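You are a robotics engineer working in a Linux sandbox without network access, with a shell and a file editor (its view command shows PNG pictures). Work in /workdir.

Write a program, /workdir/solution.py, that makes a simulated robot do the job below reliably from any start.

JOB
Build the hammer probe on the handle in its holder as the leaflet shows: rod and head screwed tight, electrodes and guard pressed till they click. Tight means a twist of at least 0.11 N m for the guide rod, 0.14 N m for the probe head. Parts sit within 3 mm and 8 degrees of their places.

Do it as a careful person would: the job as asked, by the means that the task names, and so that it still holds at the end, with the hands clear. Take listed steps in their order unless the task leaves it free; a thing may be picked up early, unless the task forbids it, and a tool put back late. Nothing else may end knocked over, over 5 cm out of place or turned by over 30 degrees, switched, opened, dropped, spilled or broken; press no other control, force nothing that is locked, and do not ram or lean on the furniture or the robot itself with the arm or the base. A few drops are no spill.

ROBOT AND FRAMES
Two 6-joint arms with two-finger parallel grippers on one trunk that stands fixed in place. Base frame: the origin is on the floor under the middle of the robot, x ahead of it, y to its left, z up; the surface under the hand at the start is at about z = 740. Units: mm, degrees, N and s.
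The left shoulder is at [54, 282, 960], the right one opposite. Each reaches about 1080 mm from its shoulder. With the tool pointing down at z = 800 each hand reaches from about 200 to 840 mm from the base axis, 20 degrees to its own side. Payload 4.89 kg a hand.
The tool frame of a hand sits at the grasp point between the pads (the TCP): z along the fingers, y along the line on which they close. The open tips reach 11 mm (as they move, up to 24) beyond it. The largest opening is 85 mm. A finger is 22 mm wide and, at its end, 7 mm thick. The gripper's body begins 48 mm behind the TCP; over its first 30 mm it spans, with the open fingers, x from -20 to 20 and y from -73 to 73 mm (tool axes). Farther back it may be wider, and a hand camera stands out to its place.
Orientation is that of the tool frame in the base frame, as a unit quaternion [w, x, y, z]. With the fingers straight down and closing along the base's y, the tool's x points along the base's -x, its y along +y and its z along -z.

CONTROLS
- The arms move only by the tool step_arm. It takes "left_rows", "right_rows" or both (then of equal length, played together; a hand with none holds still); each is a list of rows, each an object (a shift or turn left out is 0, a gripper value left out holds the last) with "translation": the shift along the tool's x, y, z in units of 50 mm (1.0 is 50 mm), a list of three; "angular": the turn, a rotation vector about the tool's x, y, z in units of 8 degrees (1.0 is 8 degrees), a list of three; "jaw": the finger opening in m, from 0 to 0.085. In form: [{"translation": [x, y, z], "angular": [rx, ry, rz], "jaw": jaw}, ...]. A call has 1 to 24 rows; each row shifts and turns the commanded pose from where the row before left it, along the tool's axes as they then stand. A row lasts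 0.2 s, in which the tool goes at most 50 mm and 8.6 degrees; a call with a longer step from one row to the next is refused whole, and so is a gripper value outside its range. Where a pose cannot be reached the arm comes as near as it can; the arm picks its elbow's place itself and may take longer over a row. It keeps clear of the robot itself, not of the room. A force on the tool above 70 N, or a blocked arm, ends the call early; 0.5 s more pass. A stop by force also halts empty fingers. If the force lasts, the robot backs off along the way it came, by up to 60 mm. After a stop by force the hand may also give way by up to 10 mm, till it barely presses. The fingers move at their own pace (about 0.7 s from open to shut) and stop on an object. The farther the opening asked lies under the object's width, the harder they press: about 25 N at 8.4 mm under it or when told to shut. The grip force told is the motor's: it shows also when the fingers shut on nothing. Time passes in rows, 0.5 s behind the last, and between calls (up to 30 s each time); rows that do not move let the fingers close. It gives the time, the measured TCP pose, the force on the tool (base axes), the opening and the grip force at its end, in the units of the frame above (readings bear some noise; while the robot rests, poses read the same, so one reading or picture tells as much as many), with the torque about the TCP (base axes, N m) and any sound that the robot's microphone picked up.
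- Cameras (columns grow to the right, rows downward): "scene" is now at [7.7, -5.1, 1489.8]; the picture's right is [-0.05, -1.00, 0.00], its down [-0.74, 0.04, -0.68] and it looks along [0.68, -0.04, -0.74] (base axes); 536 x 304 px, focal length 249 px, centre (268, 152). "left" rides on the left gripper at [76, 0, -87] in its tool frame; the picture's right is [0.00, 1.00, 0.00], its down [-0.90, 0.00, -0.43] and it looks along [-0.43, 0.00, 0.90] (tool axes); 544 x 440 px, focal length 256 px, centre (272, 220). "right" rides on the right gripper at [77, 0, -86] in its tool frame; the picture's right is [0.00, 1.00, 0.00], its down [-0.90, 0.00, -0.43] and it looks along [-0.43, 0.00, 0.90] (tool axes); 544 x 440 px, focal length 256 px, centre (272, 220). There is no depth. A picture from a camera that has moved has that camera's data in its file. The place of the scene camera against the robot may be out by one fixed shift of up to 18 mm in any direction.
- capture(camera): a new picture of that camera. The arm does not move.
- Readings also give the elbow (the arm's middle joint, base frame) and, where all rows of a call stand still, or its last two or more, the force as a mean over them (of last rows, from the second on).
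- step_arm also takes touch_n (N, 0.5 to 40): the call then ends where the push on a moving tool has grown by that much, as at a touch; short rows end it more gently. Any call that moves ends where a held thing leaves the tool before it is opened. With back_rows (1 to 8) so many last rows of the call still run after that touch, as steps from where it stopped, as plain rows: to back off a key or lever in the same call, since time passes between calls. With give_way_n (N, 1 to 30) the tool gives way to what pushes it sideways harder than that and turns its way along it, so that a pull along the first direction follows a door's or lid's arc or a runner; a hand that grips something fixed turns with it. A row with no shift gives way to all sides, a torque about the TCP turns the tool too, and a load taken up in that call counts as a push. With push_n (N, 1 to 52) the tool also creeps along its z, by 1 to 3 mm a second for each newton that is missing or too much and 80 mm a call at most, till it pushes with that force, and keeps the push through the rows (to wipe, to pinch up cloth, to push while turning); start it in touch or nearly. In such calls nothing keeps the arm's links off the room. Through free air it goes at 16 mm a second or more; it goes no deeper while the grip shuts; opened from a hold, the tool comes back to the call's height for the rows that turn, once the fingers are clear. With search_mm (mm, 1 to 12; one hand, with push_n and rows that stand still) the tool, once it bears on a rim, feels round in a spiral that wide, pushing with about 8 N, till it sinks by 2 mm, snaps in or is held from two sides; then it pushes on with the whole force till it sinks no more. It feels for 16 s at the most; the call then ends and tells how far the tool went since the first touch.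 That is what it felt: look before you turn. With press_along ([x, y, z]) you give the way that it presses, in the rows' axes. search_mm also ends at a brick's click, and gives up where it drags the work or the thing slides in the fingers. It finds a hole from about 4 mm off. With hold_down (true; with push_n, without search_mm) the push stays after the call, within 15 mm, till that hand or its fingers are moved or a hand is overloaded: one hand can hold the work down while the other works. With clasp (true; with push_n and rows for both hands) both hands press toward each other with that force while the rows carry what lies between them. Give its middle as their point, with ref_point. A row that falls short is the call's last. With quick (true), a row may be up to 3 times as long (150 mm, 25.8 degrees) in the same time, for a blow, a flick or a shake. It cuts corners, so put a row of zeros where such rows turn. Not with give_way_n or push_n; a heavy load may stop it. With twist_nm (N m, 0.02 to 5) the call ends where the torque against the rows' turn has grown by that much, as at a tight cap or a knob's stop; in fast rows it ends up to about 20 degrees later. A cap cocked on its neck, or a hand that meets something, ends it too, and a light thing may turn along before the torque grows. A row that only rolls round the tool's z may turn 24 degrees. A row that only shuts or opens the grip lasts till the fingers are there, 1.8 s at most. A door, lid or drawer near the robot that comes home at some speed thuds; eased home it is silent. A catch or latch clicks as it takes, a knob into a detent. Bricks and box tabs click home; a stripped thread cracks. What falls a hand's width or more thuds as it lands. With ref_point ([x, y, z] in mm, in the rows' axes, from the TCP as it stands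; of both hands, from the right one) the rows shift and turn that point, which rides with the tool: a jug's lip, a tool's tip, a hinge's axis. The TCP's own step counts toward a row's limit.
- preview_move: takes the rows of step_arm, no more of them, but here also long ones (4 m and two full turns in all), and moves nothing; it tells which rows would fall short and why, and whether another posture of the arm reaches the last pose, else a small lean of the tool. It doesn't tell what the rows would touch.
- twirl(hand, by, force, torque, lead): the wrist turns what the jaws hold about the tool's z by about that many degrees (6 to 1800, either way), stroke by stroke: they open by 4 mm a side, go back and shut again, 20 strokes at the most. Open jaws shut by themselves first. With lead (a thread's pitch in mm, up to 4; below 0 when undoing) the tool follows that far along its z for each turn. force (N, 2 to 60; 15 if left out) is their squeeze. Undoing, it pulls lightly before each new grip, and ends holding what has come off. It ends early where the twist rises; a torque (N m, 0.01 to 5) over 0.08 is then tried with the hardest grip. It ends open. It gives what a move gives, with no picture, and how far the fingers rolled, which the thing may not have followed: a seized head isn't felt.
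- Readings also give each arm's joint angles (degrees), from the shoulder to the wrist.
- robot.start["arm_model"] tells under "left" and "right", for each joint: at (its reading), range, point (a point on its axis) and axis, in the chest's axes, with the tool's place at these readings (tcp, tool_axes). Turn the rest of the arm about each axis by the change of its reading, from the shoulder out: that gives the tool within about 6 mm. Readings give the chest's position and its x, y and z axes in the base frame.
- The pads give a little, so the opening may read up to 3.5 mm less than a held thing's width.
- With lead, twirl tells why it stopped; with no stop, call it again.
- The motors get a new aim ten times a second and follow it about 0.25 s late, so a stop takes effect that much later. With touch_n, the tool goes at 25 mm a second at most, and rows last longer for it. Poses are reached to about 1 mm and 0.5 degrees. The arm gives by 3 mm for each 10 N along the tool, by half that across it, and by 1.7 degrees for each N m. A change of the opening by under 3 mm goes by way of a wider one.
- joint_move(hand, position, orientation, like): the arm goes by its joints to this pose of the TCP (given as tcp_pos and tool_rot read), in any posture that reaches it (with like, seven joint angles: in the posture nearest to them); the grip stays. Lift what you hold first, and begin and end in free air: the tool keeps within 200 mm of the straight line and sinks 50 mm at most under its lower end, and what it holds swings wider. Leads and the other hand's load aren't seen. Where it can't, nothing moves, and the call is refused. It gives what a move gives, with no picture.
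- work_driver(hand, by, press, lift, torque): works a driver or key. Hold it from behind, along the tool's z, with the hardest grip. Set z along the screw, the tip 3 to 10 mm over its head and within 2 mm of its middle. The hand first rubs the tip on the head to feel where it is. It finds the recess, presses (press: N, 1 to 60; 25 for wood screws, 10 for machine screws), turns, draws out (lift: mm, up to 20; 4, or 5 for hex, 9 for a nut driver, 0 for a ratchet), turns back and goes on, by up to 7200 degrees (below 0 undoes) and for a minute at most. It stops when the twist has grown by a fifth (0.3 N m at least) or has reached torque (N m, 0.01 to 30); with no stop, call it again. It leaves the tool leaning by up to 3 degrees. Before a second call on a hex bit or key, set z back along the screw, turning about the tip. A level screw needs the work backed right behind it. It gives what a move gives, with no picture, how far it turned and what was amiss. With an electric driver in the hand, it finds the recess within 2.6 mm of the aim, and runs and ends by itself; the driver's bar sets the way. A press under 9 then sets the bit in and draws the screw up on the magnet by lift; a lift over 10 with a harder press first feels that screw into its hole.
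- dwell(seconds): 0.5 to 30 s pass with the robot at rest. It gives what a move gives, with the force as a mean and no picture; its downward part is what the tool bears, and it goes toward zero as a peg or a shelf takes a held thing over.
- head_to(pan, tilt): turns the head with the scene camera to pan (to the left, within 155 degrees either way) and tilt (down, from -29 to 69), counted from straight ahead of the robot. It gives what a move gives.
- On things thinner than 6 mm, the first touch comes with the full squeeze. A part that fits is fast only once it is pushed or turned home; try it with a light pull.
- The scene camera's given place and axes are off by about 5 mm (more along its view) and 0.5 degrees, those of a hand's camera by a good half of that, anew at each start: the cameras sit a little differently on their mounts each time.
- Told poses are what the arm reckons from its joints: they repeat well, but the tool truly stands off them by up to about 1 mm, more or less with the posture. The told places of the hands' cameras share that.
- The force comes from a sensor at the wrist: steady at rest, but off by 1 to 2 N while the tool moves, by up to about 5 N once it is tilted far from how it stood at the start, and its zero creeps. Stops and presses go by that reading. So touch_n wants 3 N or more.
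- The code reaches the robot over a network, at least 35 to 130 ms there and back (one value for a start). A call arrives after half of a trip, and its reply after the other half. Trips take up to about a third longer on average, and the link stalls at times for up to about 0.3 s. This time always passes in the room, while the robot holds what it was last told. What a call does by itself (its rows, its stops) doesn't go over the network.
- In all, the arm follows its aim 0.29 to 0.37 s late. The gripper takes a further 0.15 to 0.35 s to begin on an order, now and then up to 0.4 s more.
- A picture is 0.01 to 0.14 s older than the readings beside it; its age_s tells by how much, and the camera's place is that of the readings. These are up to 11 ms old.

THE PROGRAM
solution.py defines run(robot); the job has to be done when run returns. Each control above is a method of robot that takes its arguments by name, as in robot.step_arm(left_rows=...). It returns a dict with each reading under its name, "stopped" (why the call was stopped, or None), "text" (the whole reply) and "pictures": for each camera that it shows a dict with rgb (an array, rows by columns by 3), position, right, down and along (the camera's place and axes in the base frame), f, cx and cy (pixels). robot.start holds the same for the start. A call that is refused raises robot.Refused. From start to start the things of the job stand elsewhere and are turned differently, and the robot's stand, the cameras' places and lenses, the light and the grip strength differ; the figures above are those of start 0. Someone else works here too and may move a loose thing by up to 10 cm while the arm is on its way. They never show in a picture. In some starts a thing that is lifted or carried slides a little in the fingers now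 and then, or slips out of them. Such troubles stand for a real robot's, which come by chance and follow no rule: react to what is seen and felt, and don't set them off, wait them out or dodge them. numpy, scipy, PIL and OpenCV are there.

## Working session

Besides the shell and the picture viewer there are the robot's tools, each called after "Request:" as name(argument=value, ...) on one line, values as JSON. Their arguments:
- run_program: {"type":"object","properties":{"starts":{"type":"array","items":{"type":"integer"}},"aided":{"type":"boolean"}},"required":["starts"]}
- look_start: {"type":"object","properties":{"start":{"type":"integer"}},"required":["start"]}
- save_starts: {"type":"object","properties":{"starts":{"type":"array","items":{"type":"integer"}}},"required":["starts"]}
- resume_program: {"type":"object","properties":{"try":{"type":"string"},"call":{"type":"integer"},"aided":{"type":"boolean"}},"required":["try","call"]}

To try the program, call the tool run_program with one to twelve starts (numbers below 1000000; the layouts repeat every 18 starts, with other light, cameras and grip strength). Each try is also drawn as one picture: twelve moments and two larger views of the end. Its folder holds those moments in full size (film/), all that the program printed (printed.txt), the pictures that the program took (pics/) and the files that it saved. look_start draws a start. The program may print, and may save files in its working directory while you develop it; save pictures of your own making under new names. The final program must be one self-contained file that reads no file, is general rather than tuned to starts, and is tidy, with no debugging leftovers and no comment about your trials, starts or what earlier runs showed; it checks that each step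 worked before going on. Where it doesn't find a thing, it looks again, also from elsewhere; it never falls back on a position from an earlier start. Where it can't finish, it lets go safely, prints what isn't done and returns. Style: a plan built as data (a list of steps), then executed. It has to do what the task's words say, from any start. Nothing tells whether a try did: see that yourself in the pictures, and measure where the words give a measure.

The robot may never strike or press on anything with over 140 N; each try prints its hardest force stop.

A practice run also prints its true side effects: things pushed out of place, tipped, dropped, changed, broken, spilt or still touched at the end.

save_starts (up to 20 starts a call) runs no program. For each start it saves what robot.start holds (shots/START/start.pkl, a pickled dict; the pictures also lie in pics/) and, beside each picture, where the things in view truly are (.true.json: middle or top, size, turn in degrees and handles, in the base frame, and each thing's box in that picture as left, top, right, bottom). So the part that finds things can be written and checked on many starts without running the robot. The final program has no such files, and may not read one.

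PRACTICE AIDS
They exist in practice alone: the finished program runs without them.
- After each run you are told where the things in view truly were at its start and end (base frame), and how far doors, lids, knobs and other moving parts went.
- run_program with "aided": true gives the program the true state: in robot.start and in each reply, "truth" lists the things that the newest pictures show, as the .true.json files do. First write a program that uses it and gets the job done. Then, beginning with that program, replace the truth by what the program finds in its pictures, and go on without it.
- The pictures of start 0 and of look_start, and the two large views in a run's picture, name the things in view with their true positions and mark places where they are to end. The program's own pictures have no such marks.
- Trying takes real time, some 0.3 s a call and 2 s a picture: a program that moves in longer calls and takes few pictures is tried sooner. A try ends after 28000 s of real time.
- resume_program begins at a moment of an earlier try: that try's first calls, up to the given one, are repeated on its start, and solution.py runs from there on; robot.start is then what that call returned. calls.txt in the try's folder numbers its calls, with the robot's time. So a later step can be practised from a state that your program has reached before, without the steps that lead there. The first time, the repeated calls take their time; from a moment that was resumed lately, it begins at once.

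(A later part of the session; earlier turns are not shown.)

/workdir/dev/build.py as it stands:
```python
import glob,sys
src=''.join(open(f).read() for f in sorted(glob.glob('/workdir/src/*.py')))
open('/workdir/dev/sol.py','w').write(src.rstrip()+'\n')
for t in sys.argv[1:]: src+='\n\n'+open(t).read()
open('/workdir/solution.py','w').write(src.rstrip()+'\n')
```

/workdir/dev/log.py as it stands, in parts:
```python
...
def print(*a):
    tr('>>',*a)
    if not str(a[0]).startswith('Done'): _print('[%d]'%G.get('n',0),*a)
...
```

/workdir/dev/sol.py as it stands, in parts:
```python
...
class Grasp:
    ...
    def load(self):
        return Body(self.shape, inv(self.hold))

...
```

```bash
cd /workdir && cat dev/t_twist.py | head -40; cat > dev/tq2.py <<'E'
import sys,glob,re,pickle,numpy as np
from scipy.spatial.transform import Rotation as Ro
for a in sys.argv[1:]:
    run,st=a.split('/'); d=f'/workdir/runs/{run}_start{st}'; by={r[0]:r for r in pickle.load(open(d+'/rec.pkl','rb'))['rec']}
    on=False; rows=[]
    for l in open(d+'/trace.txt'):
        if 'Done: screw the guide' in l: break
        if re.search(r' tighten $',l.rstrip('\n')): on=True
        if on and ' jaw ' in l: rows.append([])
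        if on and 'twist ->' in l:
            n=int(l.split()[0]); _,k,ar,o=by[n]; h='left' if 'left_rows' in ar else 'right'
            q=o[h+'_tool_rot']; R=Ro.from_quat([*q[1:],q[0]]).as_matrix()
            rows[-1].append((np.degrees(np.arctan2(R[1,2],R[0,2])),float(l.split()[-1]),o[h+'_ft_torque'][2],np.dot(o[h+'_ft_torque'],R[:,2]),o[h+'_grip_force']))
    rows=[np.array(r) for r in rows if r]; print(a)
    for z,r in zip(rows[::2],rows[1::2]):
        z=z.mean(0); f=lambda v:' '.join('%5.2f'%x for x in v)
        print('  deg ',' '.join('%5.0f'%x for x in z[0]-r[:,0]),' grip',r[-1,4]); print('  hold',f(r[:,1]-z[1])); print('  turn',f(r[:,2]-z[2])); print('  roll',f((r[:,3]-z[3])/-np.cos(np.radians(50))))
E
python dev/tq2.py 028/83 028/89 028/91 028/85 028/82 028/84
```

```text
from rec import *
import re,sys
run=sys.argv[1]
for st in map(int,sys.argv[2:]):
    R=Run(run,st); L=open(f'/workdir/runs/{run}_start{st}/trace.txt').read().splitlines()
    groups=[];cur=None
    for l in L:
        if re.match(r'\d+ \d+ tighten',l): cur=[]; groups.append(cur)
        if re.search('twist(_on|s) ->',l) and cur is not None: cur.append(int(l.split()[0]))
    for g in groups:
        g=sorted(set(g))
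        sp=[e for e in R.vis if e[1]=='sight_probe' and e[2]<g[0]][-1]; P=sp[6][2]; ax=P[:3,2]
        out=[];z=None
        for n in g:
            o=R.by[n][3]; h='left' if 'left_rows' in R.by[n][2] else 'right'; t=[]
            for a in(h,'left' if h=='right' else 'right'):
                lever=np.array(o[a+'_tcp_pos'])-P[:3,3]; lever-=ax*(lever@ax)
                t.append((np.array(o[a+'_ft_torque'])+np.cross(lever/1000,o[a+'_ft_force']))@ax)
            t=np.array(t)
            if o[h+'_grip_force']<3: z=t; out.append('|')
            else: out.append('%d/%d'%tuple(np.round((t-z)*(100,-100))))
        print(st,'rod ' if sp[6][1][1]<100 else 'head',' '.join(out))
028/83
  deg      2     4     6     8    10    12    14    16    18    20    22    24  grip 19.1
  hold  0.15  0.13  0.15  0.18  0.19  0.24  0.24  0.26  0.25  0.18  0.19  0.20
  turn  0.10  0.12  0.12  0.18  0.21  0.20  0.20  0.24  0.21  0.21  0.20  0.17
  roll  0.09  0.13  0.13  0.16  0.17  0.14  0.17  0.15  0.17  0.15  0.13  0.09
  deg      2     4     6    10    13    18    20    22    24  grip 18.4
  hold  0.11 -0.01  0.00  0.08  0.12  0.12  0.15  0.14  0.09
  turn  0.13  0.05  0.00  0.10  0.21  0.24  0.31  0.14  0.16
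  roll  0.13 -0.01  0.00  0.07  0.13  0.13  0.18  0.09  0.09
028/89
  deg      2     9    11    13    15    18    20    21    23    26    27    29    32    34    36    38    40  grip 20.8
  hold  0.05  0.16  0.17  0.11  0.20  0.16  0.18  0.18  0.22  0.15  0.19  0.21  0.19  0.16  0.11  0.05  0.08
  turn  0.10  0.22  0.18  0.17  0.21  0.18  0.21  0.15  0.23  0.21  0.21  0.32  0.18  0.15  0.09  0.09  0.05
  roll  0.08  0.21  0.20  0.18  0.24  0.18  0.26  0.22  0.26  0.27  0.25  0.34  0.28  0.23  0.14  0.07  0.13
  deg      1     4     6     7    10    12    14    15    18    20    21    23    26    27    30    32    34    36    38    39  grip 20.5
  hold  0.23  0.30  0.24  0.21  0.19  0.18  0.07  0.10  0.14  0.14  0.22  0.25  0.19  0.14  0.30  0.26  0.19  0.16  0.09  0.11
  turn  0.23  0.26  0.25  0.24  0.21  0.20  0.15  0.16  0.17  0.24  0.28  0.36  0.23  0.23  0.37  0.31  0.25  0.25  0.17  0.17
  roll  0.24  0.31  0.26  0.36  0.24  0.19  0.10  0.12  0.13  0.19  0.25  0.28  0.22  0.30  0.42  0.27  0.24  0.19  0.04  0.10
028/91
  deg      2     4     5     8    10    11    14    15    18    19    22    23  grip 19.8
  hold  0.14  0.12  0.18  0.18  0.20  0.21  0.16  0.23  0.22  0.24  0.18  0.18
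  turn  0.13  0.13  0.17  0.13  0.12  0.16  0.15  0.16  0.13  0.20  0.21  0.21
  roll  0.15  0.12  0.19  0.26  0.25  0.23  0.27  0.30  0.27  0.27  0.24  0.22
  deg      1     3     5     7     9    11    15    17    19    21    23  grip 20.0
  hold  0.17  0.16  0.14  0.09  0.11  0.09  0.15  0.14  0.21  0.24  0.16
  turn  0.17  0.17  0.14  0.07  0.06  0.13  0.16  0.20  0.25  0.20  0.20
  roll  0.18  0.17  0.18  0.11  0.06  0.14  0.24  0.19  0.33  0.31  0.25
028/85
  deg      2     6     8    10    12    13    16    17    19    21    24    26    28    29    32    34    35    37    40  grip 21.9
  hold  0.12  0.16  0.29  0.18  0.22  0.23  0.12  0.24  0.27  0.26  0.16  0.14  0.18  0.05  0.05  0.13  0.19  0.26  0.24
  turn  0.17  0.17  0.19  0.19  0.24  0.24  0.29  0.27  0.34  0.33  0.30  0.22  0.30  0.17  0.21  0.24  0.30  0.31  0.29
  roll -0.01  0.01  0.20  0.15  0.12  0.22  0.15  0.18  0.23  0.21  0.19  0.13  0.04 -0.05 -0.05  0.05  0.12  0.14  0.14
  deg      2     3     6     8    10    11    14    15    18    19  grip 22.4
  hold  0.18  0.21  0.25  0.09  0.04  0.14  0.14  0.32  0.22  0.24
  turn  0.29  0.19  0.30  0.14  0.13  0.19  0.24  0.32  0.34  0.38
  roll  0.12  0.11  0.16 -0.06 -0.08  0.04  0.12  0.16  0.22  0.30
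028/82
  deg      2     4     6     8    10    12    14    16    18    20    22    24  grip 20.6
  hold  0.14  0.11  0.23  0.18  0.25  0.20  0.21  0.22  0.15  0.21  0.30  0.31
  turn  0.02  0.09  0.09  0.06  0.00  0.07  0.08  0.06 -0.01  0.03  0.07  0.04
  roll  0.17  0.19  0.15  0.21  0.29  0.25  0.24  0.22  0.21  0.35  0.37  0.35
028/84
  deg      2     6     8    10    12  grip 39.0
  hold  0.11  0.21  0.30  0.27  0.24
  turn  0.17  0.23  0.28  0.32  0.32
  roll  0.16  0.14  0.22  0.21  0.21
```

```bash
cd /workdir && dev/py dev/t_plan.py 2>&1 | cut -c1-200 | grep -c 'gua:' ; dev/py dev/t_cal3.py 0 028 | cut -c1-150 | head -3; dev/py dev/t_re.py inspect 026 027 | tail -12; cp -r src dev/src_v6; python dev/build.py dev/log.py dev/fault.py
```

```text
18
028/82 | r r10.50 0.60 n7 m[2.4 1.7 1.3] d0.1/0.02 1.6s | l r9.36 0.62 n5 m[-1.7 -1.2 -0.8] d0.0/0.01 1.6s feet 1.6 z 748.8
028/83 | r r10.74 0.58 n6 m[-0.6  3.4  0. ] d0.1/0.03 1.6s | l r9.30 0.60 n5 m[-2.2 -0.   1. ] d0.0/0.00 1.7s feet 2.0 z 750.0
028/84 | r r10.92 0.54 n7 m[ 1.   0.9 -1.2] d0.1/0.01 1.5s | l r8.90 0.53 n5 m[-1.1  2.7 -0.7] d0.0/0.01 1.5s feet 1.1 z 749.4
026/62:332 buffer old 9.7(0.14) new 0.8
026/62:351 buffer old 10.9(0.20) new 1.2
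026/62:373 buffer old 9.5(0.22) new 1.0
026/62:392 buffer old 8.2(0.20) new 1.1
026/67:107 guide rod old 251.4(0.02) new -1.0
026/67:147 guide rod old 4.8(0.25) new 4.7
026/69:528 electrode old 17.4(0.06) new -1.0
027/72:488 electrode old 13.9(0.37) new 0.7
027/72:515 electrode old 13.7(0.38) new 1.1
027/72:856 electrode old 13.2(0.34) new 1.5
224
```

Request:
run_program(starts=[94,95,96,97,98,99,100,101,102,103,104,105], aided=true)

```text
start 94: the program ran to its end; ended at 1062 s after 587 calls; force stops 0; side effects: none; picture: runs/029_start94/film.png
truly, at the start (base frame, mm): rubber buffer middle [567.0, -153.0, 755.0], turned -44.0 degrees; rubber buffer middle [792.0, -43.0, 755.0], turned 40.0 degrees; slide weight middle [679.0, 124.0, 780.0], turned 50.0 degrees; guide rod middle [589.0, 143.0, 771.0], turned 0.0 degrees; probe head middle [823.0, 149.0, 763.0], turned 100.0 degrees; electrode middle [779.0, -140.0, 771.0], turned 110.0 degrees; electrode middle [692.0, -167.0, 771.0], turned 46.0 degrees; electrode guard middle [583.0, -46.0, 777.0], turned -36.0 degrees; red long-sleeved top middle [750.0, 398.0, 768.0], its own corners (two of the hem, then the upper outer ends) [[763.0, 314.0, 744.0], [719.0, 323.0, 741.0], [677.0, 402.0, 755.0], [748.0, 458.0, 755.0]], the middle of its top edge [669.0, 419.0, 753.0], 15% lying open; probe handle middle [710.0, -20.0, 788.0], turned -90.0 degrees; folded teal t-shirt middle [623.0, -458.0, 771.0], turned -89.0 degrees; folded teal t-shirt middle [616.0, -453.0, 750.0], turned -91.0 degrees
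truly, at the end (base frame, mm): rubber buffer middle [710.0, -21.0, 920.0], turned 66.0 degrees; rubber buffer middle [709.0, -20.0, 846.0], turned 32.0 degrees; slide weight middle [710.0, -20.0, 883.0], turned 39.0 degrees; guide rod middle [710.0, -20.0, 884.0], turned 71.0 degrees; probe head middle [710.0, -20.0, 954.0], turned -150.0 degrees; electrode middle [720.0, -14.0, 982.0], turned 125.0 degrees; electrode middle [699.0, -27.0, 982.0], turned 106.0 degrees; electrode guard middle [710.0, -20.0, 983.0], turned -36.0 degrees; folded teal t-shirt middle [623.0, -458.0, 771.0], turned -89.0 degrees; folded teal t-shirt middle [616.0, -453.0, 750.0], turned -91.0 degrees; red long-sleeved top middle [750.0, 398.0, 768.0], its own corners (two of the hem, then the upper outer ends) [[763.0, 314.0, 744.0], [719.0, 323.0, 741.0], [677.0, 402.0, 755.0], [748.0, 458.0, 755.0]], the middle of its top edge [669.0, 419.0, 753.0], 15% lying open
[233] FAULT slide weight [ -0.  -0. 249.]
[235] Setback (slide the weight onto the rod): the slide weight slipped out of the left hand
[267] FAULT buffer [-37. -35. 211.]
[269] Setback (slide the second buffer onto the rod): the buffer slipped out of the right hand
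[306] Setback (slide the second buffer onto the rod): there was no room to get at the buffer
[457] FAULT electrode [ 10.   7. 256.]
[459] Setback (press the first electrode into the head): the electrode slipped out of the right hand
[533] FAULT guard [-127.  -26.   56.]
[535] Setback (press the guard onto the head): the guard slipped out of the right hand
sim 1062 real 1870 cpu 71 calls 587

start 95: the program ran to its end; ended at 997 s after 587 calls; force stops 0; side effects: none; picture: runs/029_start95/film.png
truly, at the start (base frame, mm): rubber buffer middle [595.0, 14.0, 755.0], turned 179.0 degrees; rubber buffer middle [575.0, -219.0, 755.0], turned -139.0 degrees; slide weight middle [933.0, 116.0, 771.0], turned 40.0 degrees; guide rod middle [639.0, 143.0, 771.0], turned 0.0 degrees; probe head middle [771.0, -172.0, 763.0], turned 89.0 degrees; electrode middle [897.0, -85.0, 771.0], turned 21.0 degrees; electrode middle [657.0, -295.0, 771.0], turned 81.0 degrees; electrode guard middle [627.0, -154.0, 777.0], turned 144.0 degrees; red long-sleeved top middle [800.0, 398.0, 768.0], its own corners (two of the hem, then the upper outer ends) [[813.0, 314.0, 744.0], [769.0, 323.0, 741.0], [727.0, 402.0, 755.0], [798.0, 458.0, 755.0]], the middle of its top edge [719.0, 419.0, 753.0], 15% lying open; folded teal t-shirt middle [673.0, -458.0, 771.0], turned -89.0 degrees; probe handle middle [760.0, -20.0, 788.0], turned -90.0 degrees; folded teal t-shirt middle [666.0, -453.0, 750.0], turned -91.0 degrees; hammer probe parts board middle [730.0, -20.0, 761.0], turned -90.0 degrees
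truly, at the end (base frame, mm): rubber buffer middle [760.0, -21.0, 846.0], turned -178.0 degrees; rubber buffer middle [760.0, -20.0, 920.0], turned -125.0 degrees; slide weight middle [760.0, -20.0, 883.0], turned 32.0 degrees; guide rod middle [761.0, -20.0, 884.0], turned 75.0 degrees; probe head middle [761.0, -20.0, 954.0], turned -83.0 degrees; electrode middle [762.0, -33.0, 982.0], turned 40.0 degrees; electrode middle [759.0, -8.0, 982.0], turned 68.0 degrees; electrode guard middle [761.0, -20.0, 983.0], turned 151.0 degrees; folded teal t-shirt middle [673.0, -458.0, 771.0], turned -89.0 degrees; folded teal t-shirt middle [666.0, -453.0, 750.0], turned -91.0 degrees; red long-sleeved top middle [800.0, 398.0, 768.0], its own corners (two of the hem, then the upper outer ends) [[813.0, 314.0, 744.0], [769.0, 323.0, 741.0], [727.0, 402.0, 755.0], [798.0, 458.0, 755.0]], the middle of its top edge [719.0, 419.0, 753.0], 15% lying open
[185] Setback (slide the weight onto the rod): the slide weight has moved
[214] Setback (slide the weight onto the rod): the slide weight slipped out of the left hand
[326] FAULT probe head [  11. -151.   30.]
[328] Setback (screw the probe head onto the rod): the probe head slipped out of the right hand
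[448] FAULT electrode [  2. -12. 262.]
[450] Setback (press the first electrode into the head): the electrode slipped out of the right hand
[505] FAULT electrode [ -1.  13. 252.]
[507] Setback (press the second electrode into the head): the electrode slipped out of the right hand
[537] Setback (press the second electrode into the head): the electrode is not fast in its place
sim 997 real 1772 cpu 75 calls 587

start 96: the program ran to its end; ended at 1064 s after 614 calls; force stops 0; side effects: none; picture: runs/029_start96/film.png
truly, at the start (base frame, mm): rubber buffer middle [642.0, -18.0, 755.0], turned -163.0 degrees; rubber buffer middle [802.0, 6.0, 755.0], turned -173.0 degrees; slide weight middle [801.0, 265.0, 780.0], turned 150.0 degrees; guide rod middle [589.0, 243.0, 771.0], turned 0.0 degrees; probe head middle [533.0, 1.0, 763.0], turned 83.0 degrees; electrode middle [584.0, 92.0, 771.0], turned 94.0 degrees; electrode middle [810.0, -202.0, 771.0], turned 43.0 degrees; electrode guard middle [630.0, 66.0, 777.0], turned -94.0 degrees; probe handle middle [710.0, 80.0, 788.0], turned -90.0 degrees; folded teal t-shirt middle [623.0, -358.0, 771.0], turned -89.0 degrees; hammer probe parts board middle [680.0, 80.0, 761.0], turned -90.0 degrees; folded teal t-shirt middle [617.0, -353.0, 750.0], turned -91.0 degrees; red long-sleeved top middle [750.0, 498.0, 768.0], its own corners (two of the hem, then the upper outer ends) [[763.0, 414.0, 744.0], [719.0, 423.0, 741.0], [677.0, 502.0, 755.0], [748.0, 558.0, 755.0]], the middle of its top edge [669.0, 519.0, 753.0], 15% lying open; yellow t-shirt middle [843.0, -345.0, 769.0], its own corners (two of the hem, then the upper outer ends) [[892.0, -365.0, 742.0], [826.0, -360.0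, 741.0], [758.0, -366.0, 741.0], [909.0, -307.0, 741.0]], the middle of its top edge [789.0, -330.0, 762.0], 20% lying open
truly, at the end (base frame, mm): rubber buffer middle [710.0, 79.0, 920.0], turned -179.0 degrees; rubber buffer middle [710.0, 79.0, 846.0], turned -168.0 degrees; slide weight middle [710.0, 80.0, 883.0], turned 139.0 degrees; guide rod middle [709.0, 80.0, 884.0], turned -171.0 degrees; probe head middle [709.0, 80.0, 954.0], turned -70.0 degrees; electrode guard middle [709.0, 80.0, 983.0], turned -81.0 degrees; folded teal t-shirt middle [623.0, -358.0, 771.0], turned -89.0 degrees; folded teal t-shirt middle [617.0, -353.0, 750.0], turned -91.0 degrees; red long-sleeved top middle [750.0, 498.0, 768.0], its own corners (two of the hem, then the upper outer ends) [[763.0, 414.0, 744.0], [719.0, 423.0, 741.0], [677.0, 502.0, 755.0], [748.0, 558.0, 755.0]], the middle of its top edge [669.0, 519.0, 753.0], 15% lying open; yellow t-shirt middle [843.0, -345.0, 769.0], its own corners (two of the hem, then the upper outer ends) [[892.0, -365.0, 742.0], [826.0, -360.0, 741.0], [758.0, -366.0, 741.0], [909.0, -307.0, 741.0]], the middle of its top edge [789.0, -330.0, 762.0], 20% lying open; probe handle middle [710.0, 80.0, 788.0], turned -91.0 degrees
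[63] FAULT guide rod [-59. -67. 176.]
[65] Setback (screw the guide rod into the handle): the guide rod slipped out of the right hand
[86] Setback (screw the guide rod into the handle): the guide rod is not where it was
[300] FAULT buffer [-85. -93.  47.]
[302] Setback (slide the second buffer onto the rod): the buffer slipped out of the right hand
[360] Setback (screw the probe head onto the rod): the probe head has moved
[470] FAULT electrode [-126.   11.   49.]
[472] Setback (press the first electrode into the head): the electrode slipped out of the left hand
[498] Setback (press the first electrode into the head): the electrode has moved
[587] FAULT guard [-89.  38.  39.]
sim 1064 real 1932 cpu 80 calls 614

start 97: the program ran to its end; ended at 1015 s after 564 calls; force stops 0; side effects: none; picture: runs/029_start97/film.png
truly, at the start (base frame, mm): rubber buffer middle [857.0, -148.0, 752.0], turned -23.0 degrees; rubber buffer middle [819.0, -291.0, 755.0], turned -60.0 degrees; slide weight middle [530.0, 59.0, 780.0], turned -121.0 degrees; guide rod middle [589.0, 143.0, 771.0], turned 0.0 degrees; probe head middle [841.0, -24.0, 763.0], turned 160.0 degrees; electrode middle [501.0, -110.0, 762.0], turned 78.0 degrees; electrode middle [603.0, -99.0, 771.0], turned 157.0 degrees; electrode guard middle [757.0, -208.0, 777.0], turned 30.0 degrees; folded teal t-shirt middle [623.0, -458.0, 771.0], turned -89.0 degrees; yellow t-shirt middle [843.0, -445.0, 769.0], its own corners (two of the hem, then the upper outer ends) [[892.0, -465.0, 742.0], [826.0, -460.0, 741.0], [758.0, -466.0, 741.0], [909.0, -407.0, 741.0]], the middle of its top edge [789.0, -430.0, 762.0], 20% lying open; folded teal t-shirt middle [616.0, -453.0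, 750.0], turned -91.0 degrees; probe handle middle [710.0, -20.0, 788.0], turned -90.0 degrees; hammer probe parts board middle [680.0, -20.0, 761.0], turned -90.0 degrees; red long-sleeved top middle [750.0, 398.0, 768.0], its own corners (two of the hem, then the upper outer ends) [[763.0, 314.0, 744.0], [719.0, 323.0, 741.0], [677.0, 402.0, 755.0], [748.0, 458.0, 755.0]], the middle of its top edge [669.0, 419.0, 753.0], 15% lying open
truly, at the end (base frame, mm): rubber buffer middle [710.0, -21.0, 846.0], turned 29.0 degrees; rubber buffer middle [709.0, -20.0, 920.0], turned -45.0 degrees; slide weight middle [709.0, -20.0, 883.0], turned -121.0 degrees; guide rod middle [709.0, -20.0, 884.0], turned 72.0 degrees; probe head middle [709.0, -20.0, 954.0], turned 34.0 degrees; electrode middle [699.0, -27.0, 982.0], turned 88.0 degrees; electrode middle [720.0, -13.0, 982.0], turned 155.0 degrees; electrode guard middle [709.0, -20.0, 983.0], turned 48.0 degrees; folded teal t-shirt middle [623.0, -458.0, 771.0], turned -89.0 degrees; folded teal t-shirt middle [616.0, -453.0, 750.0], turned -91.0 degrees; red long-sleeved top middle [750.0, 398.0, 768.0], its own corners (two of the hem, then the upper outer ends) [[763.0, 314.0, 744.0], [719.0, 323.0, 741.0], [677.0, 402.0, 755.0], [748.0, 458.0, 755.0]], the middle of its top edge [669.0, 419.0, 753.0], 15% lying open
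[156] Setback (slide the first buffer onto the rod): the buffer has moved
[247] Setback (slide the second buffer onto the rod): the buffer slipped out of the right hand
[451] FAULT electrode [-106.  -79.   30.]
[453] Setback (press the first electrode into the head): the electrode slipped out of the right hand
sim 1015 real 1847 cpu 60 calls 564

start 98: the program ran to its end; ended at 928 s after 525 calls; force stops 0; side effects: none; picture: runs/029_start98/film.png
truly, at the start (base frame, mm): rubber buffer middle [708.0, 155.0, 755.0], turned 78.0 degrees; rubber buffer middle [675.0, -352.0, 755.0], turned -41.0 degrees; slide weight middle [822.0, 161.0, 780.0], turned -56.0 degrees; guide rod middle [639.0, 93.0, 771.0], turned 0.0 degrees; probe head middle [542.0, -150.0, 760.0], turned -102.0 degrees; electrode middle [799.0, -160.0, 771.0], turned 123.0 degrees; electrode middle [657.0, -166.0, 771.0], turned 65.0 degrees; electrode guard middle [666.0, -25.0, 777.0], turned 14.0 degrees; red long-sleeved top middle [800.0, 348.0, 768.0], its own corners (two of the hem, then the upper outer ends) [[813.0, 264.0, 744.0], [769.0, 273.0, 741.0], [727.0, 352.0, 755.0], [798.0, 408.0, 755.0]], the middle of its top edge [719.0, 369.0, 753.0], 15% lying open; probe handle middle [760.0, -70.0, 788.0], turned -90.0 degrees; hammer probe parts board middle [730.0, -70.0, 761.0], turned -90.0 degrees
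truly, at the end (base frame, mm): rubber buffer middle [761.0, -69.0, 920.0], turned -13.0 degrees; slide weight middle [762.0, -70.0, 883.0], turned -85.0 degrees; probe head middle [761.0, -70.0, 954.0], turned 134.0 degrees; electrode middle [770.0, -79.0, 982.0], turned 131.0 degrees; electrode middle [753.0, -61.0, 982.0], turned 79.0 degrees; electrode guard middle [761.0, -70.0, 983.0], turned 13.0 degrees; folded teal t-shirt middle [673.0, -508.0, 771.0], turned -89.0 degrees; folded teal t-shirt middle [666.0, -503.0, 750.0], turned -91.0 degrees; red long-sleeved top middle [800.0, 348.0, 768.0], its own corners (two of the hem, then the upper outer ends) [[813.0, 264.0, 744.0], [769.0, 273.0, 741.0], [727.0, 352.0, 755.0], [798.0, 408.0, 755.0]], the middle of its top edge [719.0, 369.0, 753.0], 15% lying open
[162] FAULT buffer [-54. 224.  32.]
[164] Setback (slide the first buffer onto the rod): the buffer slipped out of the right hand
[374] FAULT electrode [ 41. -89.  30.]
[376] Setback (press the first electrode into the head): the electrode slipped out of the right hand
[469] FAULT guard [-83.  43. 135.]
[471] Setback (press the guard onto the head): the guard slipped out of the right hand
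sim 928 real 1727 cpu 56 calls 525

start 99: the program ran to its end; ended at 868 s after 496 calls; force stops 0; side effects: none; picture: runs/029_start99/film.png
truly, at the start (base frame, mm): rubber buffer middle [506.0, 33.0, 753.0], turned -56.0 degrees; rubber buffer middle [525.0, -213.0, 755.0], turned -60.0 degrees; slide weight middle [683.0, 150.0, 780.0], turned -40.0 degrees; guide rod middle [589.0, 93.0, 771.0], turned 0.0 degrees; probe head middle [828.0, -127.0, 763.0], turned -164.0 degrees; electrode middle [825.0, -306.0, 771.0], turned 31.0 degrees; electrode middle [524.0, -150.0, 771.0], turned -130.0 degrees; electrode guard middle [758.0, -357.0, 777.0], turned -107.0 degrees; red long-sleeved top middle [750.0, 348.0, 768.0], its own corners (two of the hem, then the upper outer ends) [[763.0, 264.0, 744.0], [719.0, 273.0, 741.0], [677.0, 352.0, 755.0], [748.0, 408.0, 755.0]], the middle of its top edge [669.0, 369.0, 753.0], 15% lying open; folded teal t-shirt middle [623.0, -508.0, 771.0], turned -89.0 degrees; probe handle middle [710.0, -70.0, 788.0], turned -90.0 degrees; folded teal t-shirt middle [616.0, -503.0, 750.0], turned -91.0 degrees
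truly, at the end (base frame, mm): rubber buffer middle [709.0, -71.0, 846.0], turned 30.0 degrees; rubber buffer middle [709.0, -71.0, 920.0], turned -45.0 degrees; slide weight middle [709.0, -70.0, 883.0], turned -55.0 degrees; guide rod middle [709.0, -70.0, 884.0], turned 71.0 degrees; probe head middle [709.0, -70.0, 954.0], turned -105.0 degrees; electrode guard middle [710.0, -70.0, 983.0], turned -81.0 degrees; folded teal t-shirt middle [623.0, -508.0, 771.0], turned -89.0 degrees; folded teal t-shirt middle [616.0, -503.0, 750.0], turned -91.0 degrees; red long-sleeved top middle [750.0, 348.0, 768.0], its own corners (two of the hem, then the upper outer ends) [[763.0, 264.0, 744.0], [719.0, 273.0, 741.0], [677.0, 352.0, 755.0], [748.0, 408.0, 755.0]], the middle of its top edge [669.0, 369.0, 753.0], 15% lying open
[354] FAULT electrode [  3.  12. 247.]
[356] Setback (press the first electrode into the head): the electrode slipped out of the right hand
[410] FAULT electrode [ -4. -12. 252.]
[412] Setback (press the second electrode into the head): the electrode slipped out of the right hand
[462] FAULT guard [  1.  -1. 297.]
[464] Setback (press the guard onto the head): the guard slipped out of the right hand
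sim 868 real 1556 cpu 48 calls 496

start 100: the program ran to its end; ended at 1269 s after 688 calls; force stops 0; side effects: none; picture: runs/029_start100/film.png
truly, at the start (base frame, mm): rubber buffer middle [588.0, -15.0, 755.0], turned -132.0 degrees; rubber buffer middle [550.0, -248.0, 755.0], turned -51.0 degrees; slide weight middle [656.0, 168.0, 780.0], turned 34.0 degrees; guide rod middle [589.0, 93.0, 771.0], turned 0.0 degrees; probe head middle [625.0, -109.0, 763.0], turned -39.0 degrees; electrode middle [792.0, -112.0, 771.0], turned -103.0 degrees; electrode middle [561.0, -131.0, 771.0], turned -143.0 degrees; electrode guard middle [881.0, -274.0, 768.0], turned -141.0 degrees; red long-sleeved top middle [750.0, 348.0, 768.0], its own corners (two of the hem, then the upper outer ends) [[763.0, 264.0, 744.0], [719.0, 273.0, 741.0], [677.0, 352.0, 755.0], [748.0, 408.0, 755.0]], the middle of its top edge [669.0, 369.0, 753.0], 15% lying open; probe handle middle [710.0, -70.0, 788.0], turned -90.0 degrees; folded teal t-shirt middle [623.0, -508.0, 771.0], turned -89.0 degrees; folded teal t-shirt middle [617.0, -502.0, 750.0], turned -91.0 degrees; hammer probe parts board middle [680.0, -70.0, 761.0], turned -90.0 degrees
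truly, at the end (base frame, mm): rubber buffer middle [710.0, -70.0, 846.0], turned -124.0 degrees; rubber buffer middle [709.0, -70.0, 920.0], turned -23.0 degrees; slide weight middle [709.0, -70.0, 883.0], turned 32.0 degrees; guide rod middle [709.0, -70.0, 884.0], turned -94.0 degrees; probe head middle [709.0, -70.0, 954.0], turned 90.0 degrees; electrode guard middle [709.0, -70.0, 983.0], turned -123.0 degrees; folded teal t-shirt middle [623.0, -508.0, 771.0], turned -89.0 degrees; folded teal t-shirt middle [617.0, -502.0, 750.0], turned -91.0 degrees; red long-sleeved top middle [750.0, 348.0, 768.0], its own corners (two of the hem, then the upper outer ends) [[763.0, 264.0, 744.0], [719.0, 273.0, 741.0], [677.0, 352.0, 755.0], [748.0, 408.0, 755.0]], the middle of its top edge [669.0, 369.0, 753.0], 15% lying open
[49] FAULT guide rod [-101.  109.  117.]
[51] Setback (screw the guide rod into the handle): the guide rod slipped out of the left hand
[79] Setback (screw the guide rod into the handle): the left hand did not get hold of the guide rod
[107] Setback (screw the guide rod into the handle): the left hand did not get hold of the guide rod
[145] Setback (screw the guide rod into the handle): the guide rod has moved
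[329] FAULT slide weight [  2.  -0. 263.]
[331] Setback (slide the weight onto the rod): the slide weight slipped out of the left hand
[365] FAULT buffer [  1.  -0. 238.]
[367] Setback (slide the second buffer onto the rod): the buffer slipped out of the right hand
[401] FAULT probe head [-26. -21. 293.]
[403] Setback (screw the probe head onto the rod): the probe head slipped out of the right hand
[540] FAULT electrode [ 83. -42.  27.]
[578] FAULT electrode [  0. -13. 304.]
[580] Setback (press the second electrode into the head): the electrode slipped out of the right hand
[653] FAULT guard [  0.  -0. 289.]
[655] Setback (press the guard onto the head): the guard slipped out of the right hand
sim 1269 real 2173 cpu 143 calls 688

start 101: the program ran to its end; ended at 1490 s after 819 calls; force stops 0; side effects: none; picture: runs/029_start101/film.png
truly, at the start (base frame, mm): rubber buffer middle [696.0, 200.0, 755.0], turned 28.0 degrees; rubber buffer middle [656.0, -86.0, 755.0], turned -76.0 degrees; slide weight middle [593.0, 297.0, 780.0], turned -76.0 degrees; guide rod middle [589.0, 193.0, 771.0], turned 0.0 degrees; probe head middle [720.0, -37.0, 763.0], turned -21.0 degrees; electrode middle [646.0, -33.0, 771.0], turned 168.0 degrees; electrode middle [596.0, 17.0, 771.0], turned -123.0 degrees; electrode guard middle [741.0, -230.0, 777.0], turned 140.0 degrees; probe handle middle [710.0, 30.0, 788.0], turned -90.0 degrees; red long-sleeved top middle [750.0, 448.0, 768.0], its own corners (two of the hem, then the upper outer ends) [[763.0, 364.0, 744.0], [719.0, 373.0, 741.0], [677.0, 452.0, 755.0], [748.0, 508.0, 755.0]], the middle of its top edge [669.0, 469.0, 753.0], 15% lying open; hammer probe parts board middle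 [680.0, 30.0, 761.0], turned -90.0 degrees; folded teal t-shirt middle [623.0, -408.0, 771.0], turned -89.0 degrees; folded teal t-shirt middle [617.0, -403.0, 750.0], turned -91.0 degrees
truly, at the end (base frame, mm): rubber buffer middle [709.0, 30.0, 920.0], turned 68.0 degrees; slide weight middle [710.0, 30.0, 883.0], turned -81.0 degrees; guide rod middle [710.0, 30.0, 884.0], turned 71.0 degrees; probe head middle [710.0, 30.0, 954.0], turned 125.0 degrees; electrode guard middle [710.0, 30.0, 983.0], turned 156.0 degrees; folded teal t-shirt middle [623.0, -408.0, 771.0], turned -89.0 degrees; folded teal t-shirt middle [617.0, -403.0, 750.0], turned -91.0 degrees; red long-sleeved top middle [750.0, 448.0, 768.0], its own corners (two of the hem, then the upper outer ends) [[763.0, 364.0, 744.0], [719.0, 373.0, 741.0], [677.0, 452.0, 755.0], [748.0, 508.0, 755.0]], the middle of its top edge [669.0, 469.0, 753.0], 15% lying open; yellow t-shirt middle [843.0, -395.0, 769.0], its own corners (two of the hem, then the upper outer ends) [[892.0, -415.0, 742.0], [826.0, -410.0, 741.0], [758.0, -416.0, 741.0], [909.0, -357.0, 741.0]], the middle of its top edge [789.0, -380.0, 762.0], 20% lying open
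[48] FAULT guide rod [-121.  162.  101.]
[50] Setback (screw the guide rod into the handle): the guide rod slipped out of the left hand
[254] FAULT slide weight [-117.  267.   98.]
[256] Setback (slide the weight onto the rod): the slide weight slipped out of the left hand
[318] Setback (slide the second buffer onto the rod): the buffer slipped out of the left hand
[383] FAULT probe head [-150. -100.   29.]
[385] Setback (screw the probe head onto the rod): the probe head slipped out of the right hand
[499] FAULT electrode [-63. -61. 153.]
[501] Setback (press the first electrode into the head): the electrode slipped out of the right hand
[576] FAULT electrode [-12.   7. 297.]
[578] Setback (press the second electrode into the head): the electrode slipped out of the left hand
[608] Setback (press the second electrode into the head): there was no room to get at the electrode
[633] Setback (press the second electrode into the head): there was no room to get at the electrode
[658] Setback (press the second electrode into the head): there was no room to get at the electrode
[784] FAULT guard [ -1.  -1. 292.]
[786] Setback (press the guard onto the head): the guard slipped out of the right hand
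sim 1490 real 2555 cpu 141 calls 819

start 102: the program ran to its end; ended at 1793 s after 931 calls; force stops 0; side effects: none; picture: runs/029_start102/film.png
truly, at the start (base frame, mm): rubber buffer middle [519.0, 185.0, 755.0], turned 141.0 degrees; rubber buffer middle [790.0, 91.0, 755.0], turned 146.0 degrees; slide weight middle [599.0, 6.0, 780.0], turned 151.0 degrees; guide rod middle [589.0, 243.0, 771.0], turned 0.0 degrees; probe head middle [857.0, -164.0, 762.0], turned -97.0 degrees; electrode middle [562.0, 52.0, 771.0], turned 100.0 degrees; electrode middle [696.0, 149.0, 771.0], turned -162.0 degrees; electrode guard middle [815.0, 15.0, 777.0], turned 71.0 degrees; red long-sleeved top middle [750.0, 498.0, 768.0], its own corners (two of the hem, then the upper outer ends) [[763.0, 414.0, 744.0], [719.0, 423.0, 741.0], [677.0, 502.0, 755.0], [748.0, 558.0, 755.0]], the middle of its top edge [669.0, 519.0, 753.0], 15% lying open; folded teal t-shirt middle [623.0, -358.0, 771.0], turned -89.0 degrees; folded teal t-shirt middle [617.0, -353.0, 750.0], turned -91.0 degrees; probe handle middle [710.0, 80.0, 788.0], turned -90.0 degrees; hammer probe parts board middle [680.0, 80.0, 761.0], turned -90.0 degrees
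truly, at the end (base frame, mm): rubber buffer middle [710.0, 80.0, 920.0], turned 134.0 degrees; rubber buffer middle [710.0, 79.0, 846.0], turned 146.0 degrees; slide weight middle [710.0, 79.0, 883.0], turned 160.0 degrees; guide rod middle [711.0, 80.0, 884.0], turned 132.0 degrees; probe head middle [711.0, 80.0, 954.0], turned 128.0 degrees; electrode guard middle [733.0, 65.0, 980.0], turned 113.0 degrees; folded teal t-shirt middle [623.0, -358.0, 771.0], turned -89.0 degrees; folded teal t-shirt middle [617.0, -353.0, 750.0], turned -91.0 degrees; red long-sleeved top middle [750.0, 498.0, 768.0], its own corners (two of the hem, then the upper outer ends) [[763.0, 414.0, 744.0], [719.0, 423.0, 741.0], [677.0, 502.0, 755.0], [748.0, 558.0, 755.0]], the middle of its top edge [669.0, 519.0, 753.0], 15% lying open; yellow t-shirt middle [843.0, -345.0, 769.0], its own corners (two of the hem, then the upper outer ends) [[892.0, -365.0, 742.0], [826.0, -360.0, 741.0], [758.0, -366.0, 741.0], [909.0, -307.0, 741.0]], the middle of its top edge [789.0, -330.0, 762.0], 20% lying open; probe handle middle [711.0, 80.0, 788.0], turned -90.0 degrees
[49] FAULT guide rod [-106.  107.  103.]
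[51] Setback (screw the guide rod into the handle): the guide rod slipped out of the left hand
[98] Setback (screw the guide rod into the handle): the guide rod has moved
[118] Setback (screw the guide rod into the handle): the guide rod is not where it was
[142] Setback (screw the guide rod into the handle): there was no room to get at the guide rod
[169] Setback (screw the guide rod into the handle): the left hand did not get hold of the guide rod
[195] Setback (screw the guide rod into the handle): the guide rod has moved
[602] FAULT electrode [ -7.  10. 299.]
[604] Setback (press the second electrode into the head): the electrode slipped out of the left hand
[652] FAULT guard [  6. -19. 307.]
[654] Setback (press the guard onto the head): the guard slipped out of the right hand
[656] Setback (press the guard onto the head): the right arm was stopped: out of reach
[690] Setback (press the guard onto the head): the guard is nowhere to be seen
[724] Setback (press the guard onto the head): the guard is nowhere to be seen
[758] Setback (press the guard onto the head): the guard is nowhere to be seen
[792] Setback (press the guard onto the head): the guard is nowhere to be seen
[826] Setback (press the guard onto the head): the guard is nowhere to be seen
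[860] Setback (press the guard onto the head): the guard is nowhere to be seen
[894] Setback (press the guard onto the head): the guard is nowhere to be seen
[930] Setback (press the guard onto the head): the guard is nowhere to be seen
[931] Not done: press the guard onto the head
sim 1793 real 2842 cpu 236 calls 931

start 103: the program ran to its end; ended at 987 s after 543 calls; force stops 0; side effects: none; picture: runs/029_start103/film.png
truly, at the start (base frame, mm): rubber buffer middle [722.0, -80.0, 755.0], turned 160.0 degrees; rubber buffer middle [826.0, 176.0, 755.0], turned 138.0 degrees; slide weight middle [764.0, 237.0, 780.0], turned -68.0 degrees; guide rod middle [589.0, 143.0, 771.0], turned 0.0 degrees; probe head middle [500.0, 38.0, 761.0], turned 70.0 degrees; electrode middle [672.0, 7.0, 771.0], turned -97.0 degrees; electrode middle [627.0, -126.0, 771.0], turned 134.0 degrees; electrode guard middle [598.0, -182.0, 777.0], turned -12.0 degrees; probe handle middle [710.0, -20.0, 788.0], turned -90.0 degrees; hammer probe parts board middle [680.0, -20.0, 761.0], turned -90.0 degrees; folded teal t-shirt middle [623.0, -458.0, 771.0], turned -89.0 degrees; red long-sleeved top middle [750.0, 398.0, 768.0], its own corners (two of the hem, then the upper outer ends) [[763.0, 314.0, 744.0], [719.0, 323.0, 741.0], [677.0, 402.0, 755.0], [748.0, 458.0, 755.0]], the middle of its top edge [669.0, 419.0, 753.0], 15% lying open; folded teal t-shirt middle [616.0, -453.0, 750.0], turned -91.0 degrees
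truly, at the end (base frame, mm): rubber buffer middle [709.0, -20.0, 846.0], turned 160.0 degrees; rubber buffer middle [710.0, -20.0, 920.0], turned 102.0 degrees; slide weight middle [710.0, -20.0, 883.0], turned -85.0 degrees; guide rod middle [709.0, -20.0, 884.0], turned 71.0 degrees; probe head middle [709.0, -20.0, 954.0], turned -59.0 degrees; electrode middle [716.0, -31.0, 982.0], turned -97.0 degrees; electrode middle [703.0, -9.0, 982.0], turned 141.0 degrees; electrode guard middle [709.0, -20.0, 983.0], turned 5.0 degrees; folded teal t-shirt middle [623.0, -458.0, 771.0], turned -89.0 degrees; folded teal t-shirt middle [616.0, -453.0, 750.0], turned -91.0 degrees; red long-sleeved top middle [750.0, 398.0, 768.0], its own corners (two of the hem, then the upper outer ends) [[763.0, 314.0, 744.0], [719.0, 323.0, 741.0], [677.0, 402.0, 755.0], [748.0, 458.0, 755.0]], the middle of its top edge [669.0, 419.0, 753.0], 15% lying open
[272] Setback (slide the second buffer onto the rod): the buffer slipped out of the left hand
[338] FAULT probe head [ -1.   0. 247.]
[340] Setback (screw the probe head onto the rod): the probe head slipped out of the left hand
[476] FAULT electrode [ -8.  11. 305.]
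[478] Setback (press the second electrode into the head): the electrode slipped out of the right hand
sim 987 real 1789 cpu 54 calls 543

start 104: the program ran to its end; ended at 1132 s after 607 calls; force stops 0; side effects: none; picture: runs/029_start104/film.png
truly, at the start (base frame, mm): rubber buffer middle [830.0, 175.0, 755.0], turned -135.0 degrees; rubber buffer middle [641.0, -26.0, 755.0], turned 166.0 degrees; slide weight middle [832.0, 272.0, 780.0], turned 173.0 degrees; guide rod middle [589.0, 193.0, 771.0], turned 0.0 degrees; probe head middle [889.0, -17.0, 754.0], turned 65.0 degrees; electrode middle [577.0, 24.0, 771.0], turned 127.0 degrees; electrode middle [762.0, 86.0, 771.0], turned -111.0 degrees; electrode guard middle [580.0, -98.0, 777.0], turned -67.0 degrees; probe handle middle [710.0, 30.0, 788.0], turned -90.0 degrees; hammer probe parts board middle [680.0, 30.0, 761.0], turned -90.0 degrees; red long-sleeved top middle [750.0, 448.0, 768.0], its own corners (two of the hem, then the upper outer ends) [[763.0, 364.0, 744.0], [719.0, 373.0, 741.0], [677.0, 452.0, 755.0], [748.0, 508.0, 755.0]], the middle of its top edge [669.0, 469.0, 753.0], 15% lying open
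truly, at the end (base frame, mm): rubber buffer middle [710.0, 30.0, 920.0], turned -160.0 degrees; rubber buffer middle [710.0, 30.0, 846.0], turned 152.0 degrees; slide weight middle [709.0, 30.0, 883.0], turned 148.0 degrees; guide rod middle [710.0, 30.0, 884.0], turned 104.0 degrees; probe head middle [710.0, 30.0, 954.0], turned -100.0 degrees; electrode guard middle [710.0, 30.0, 983.0], turned -69.0 degrees; folded teal t-shirt middle [623.0, -408.0, 771.0], turned -89.0 degrees; folded teal t-shirt middle [617.0, -402.0, 750.0], turned -91.0 degrees; red long-sleeved top middle [750.0, 448.0, 768.0], its own corners (two of the hem, then the upper outer ends) [[763.0, 364.0, 744.0], [719.0, 373.0, 741.0], [677.0, 452.0, 755.0], [748.0, 508.0, 755.0]], the middle of its top edge [669.0, 469.0, 753.0], 15% lying open; yellow t-shirt middle [844.0, -395.0, 769.0], its own corners (two of the hem, then the upper outer ends) [[892.0, -415.0, 742.0], [826.0, -409.0, 741.0], [758.0, -415.0, 741.0], [909.0, -357.0, 741.0]], the middle of its top edge [789.0, -380.0, 762.0], 20% lying open
[49] FAULT guide rod [-80. -30. 171.]
[51] Setback (screw the guide rod into the handle): the guide rod slipped out of the left hand
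[400] FAULT electrode [  0.  13. 271.]
[402] Setback (press the first electrode into the head): the electrode slipped out of the left hand
[468] FAULT electrode [-169.  -16.   85.]
[470] Setback (press the second electrode into the head): the electrode slipped out of the right hand
[572] FAULT guard [ -0.   2. 309.]
[574] Setback (press the guard onto the head): the guard slipped out of the right hand
sim 1132 real 1903 cpu 90 calls 607

start 105: the program ran to its end; ended at 1246 s after 678 calls; force stops 0; side effects: none; picture: runs/029_start105/film.png
truly, at the start (base frame, mm): rubber buffer middle [573.0, 42.0, 755.0], turned 58.0 degrees; slide weight middle [686.0, 76.0, 780.0], turned -94.0 degrees; guide rod middle [639.0, 143.0, 771.0], turned 0.0 degrees; probe head middle [916.0, 98.0, 760.0], turned 50.0 degrees; electrode middle [687.0, -197.0, 771.0], turned -116.0 degrees; electrode middle [551.0, -17.0, 762.0], turned 105.0 degrees; electrode guard middle [879.0, -144.0, 777.0], turned 127.0 degrees; folded teal t-shirt middle [673.0, -458.0, 771.0], turned -89.0 degrees; folded teal t-shirt middle [667.0, -452.0, 750.0], turned -91.0 degrees; probe handle middle [760.0, -20.0, 788.0], turned -90.0 degrees; red long-sleeved top middle [800.0, 398.0, 768.0], its own corners (two of the hem, then the upper outer ends) [[813.0, 314.0, 744.0], [769.0, 323.0, 741.0], [727.0, 402.0, 755.0], [798.0, 458.0, 755.0]], the middle of its top edge [719.0, 419.0, 753.0], 15% lying open; hammer probe parts board middle [730.0, -20.0, 761.0], turned -90.0 degrees; yellow t-shirt middle [894.0, -445.0, 769.0], its own corners (two of the hem, then the upper outer ends) [[942.0, -465.0, 742.0], [876.0, -459.0, 741.0], [808.0, -465.0, 741.0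], [959.0, -407.0, 741.0]], the middle of its top edge [839.0, -430.0, 762.0], 20% lying open
truly, at the end (base frame, mm): rubber buffer middle [760.0, -21.0, 846.0], turned -44.0 degrees; rubber buffer middle [760.0, -21.0, 920.0], turned 59.0 degrees; slide weight middle [760.0, -21.0, 883.0], turned -91.0 degrees; guide rod middle [760.0, -20.0, 884.0], turned 71.0 degrees; probe head middle [760.0, -20.0, 954.0], turned 180.0 degrees; electrode guard middle [760.0, -20.0, 983.0], turned 129.0 degrees; folded teal t-shirt middle [673.0, -458.0, 771.0], turned -89.0 degrees; folded teal t-shirt middle [667.0, -452.0, 750.0], turned -91.0 degrees; red long-sleeved top middle [800.0, 398.0, 768.0], its own corners (two of the hem, then the upper outer ends) [[813.0, 314.0, 744.0], [769.0, 323.0, 741.0], [727.0, 402.0, 755.0], [798.0, 458.0, 755.0]], the middle of its top edge [719.0, 419.0, 753.0], 15% lying open
[47] FAULT guide rod [-121.  163.   37.]
[49] Setback (screw the guide rod into the handle): the guide rod slipped out of the left hand
[269] Setback (slide the weight onto the rod): the slide weight slipped out of the left hand
[368] FAULT probe head [156. 119.  27.]
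[370] Setback (screw the probe head onto the rod): the probe head slipped out of the left hand
[511] FAULT electrode [ -74. -177.   50.]
[513] Setback (press the first electrode into the head): the electrode slipped out of the right hand
[572] FAULT electrode [-209.    3.   41.]
[574] Setback (press the second electrode into the head): the electrode slipped out of the right hand
[645] FAULT guard [  2.  -1. 289.]
[647] Setback (press the guard onto the head): the guard slipped out of the right hand
sim 1246 real 2256 cpu 88 calls 678
```

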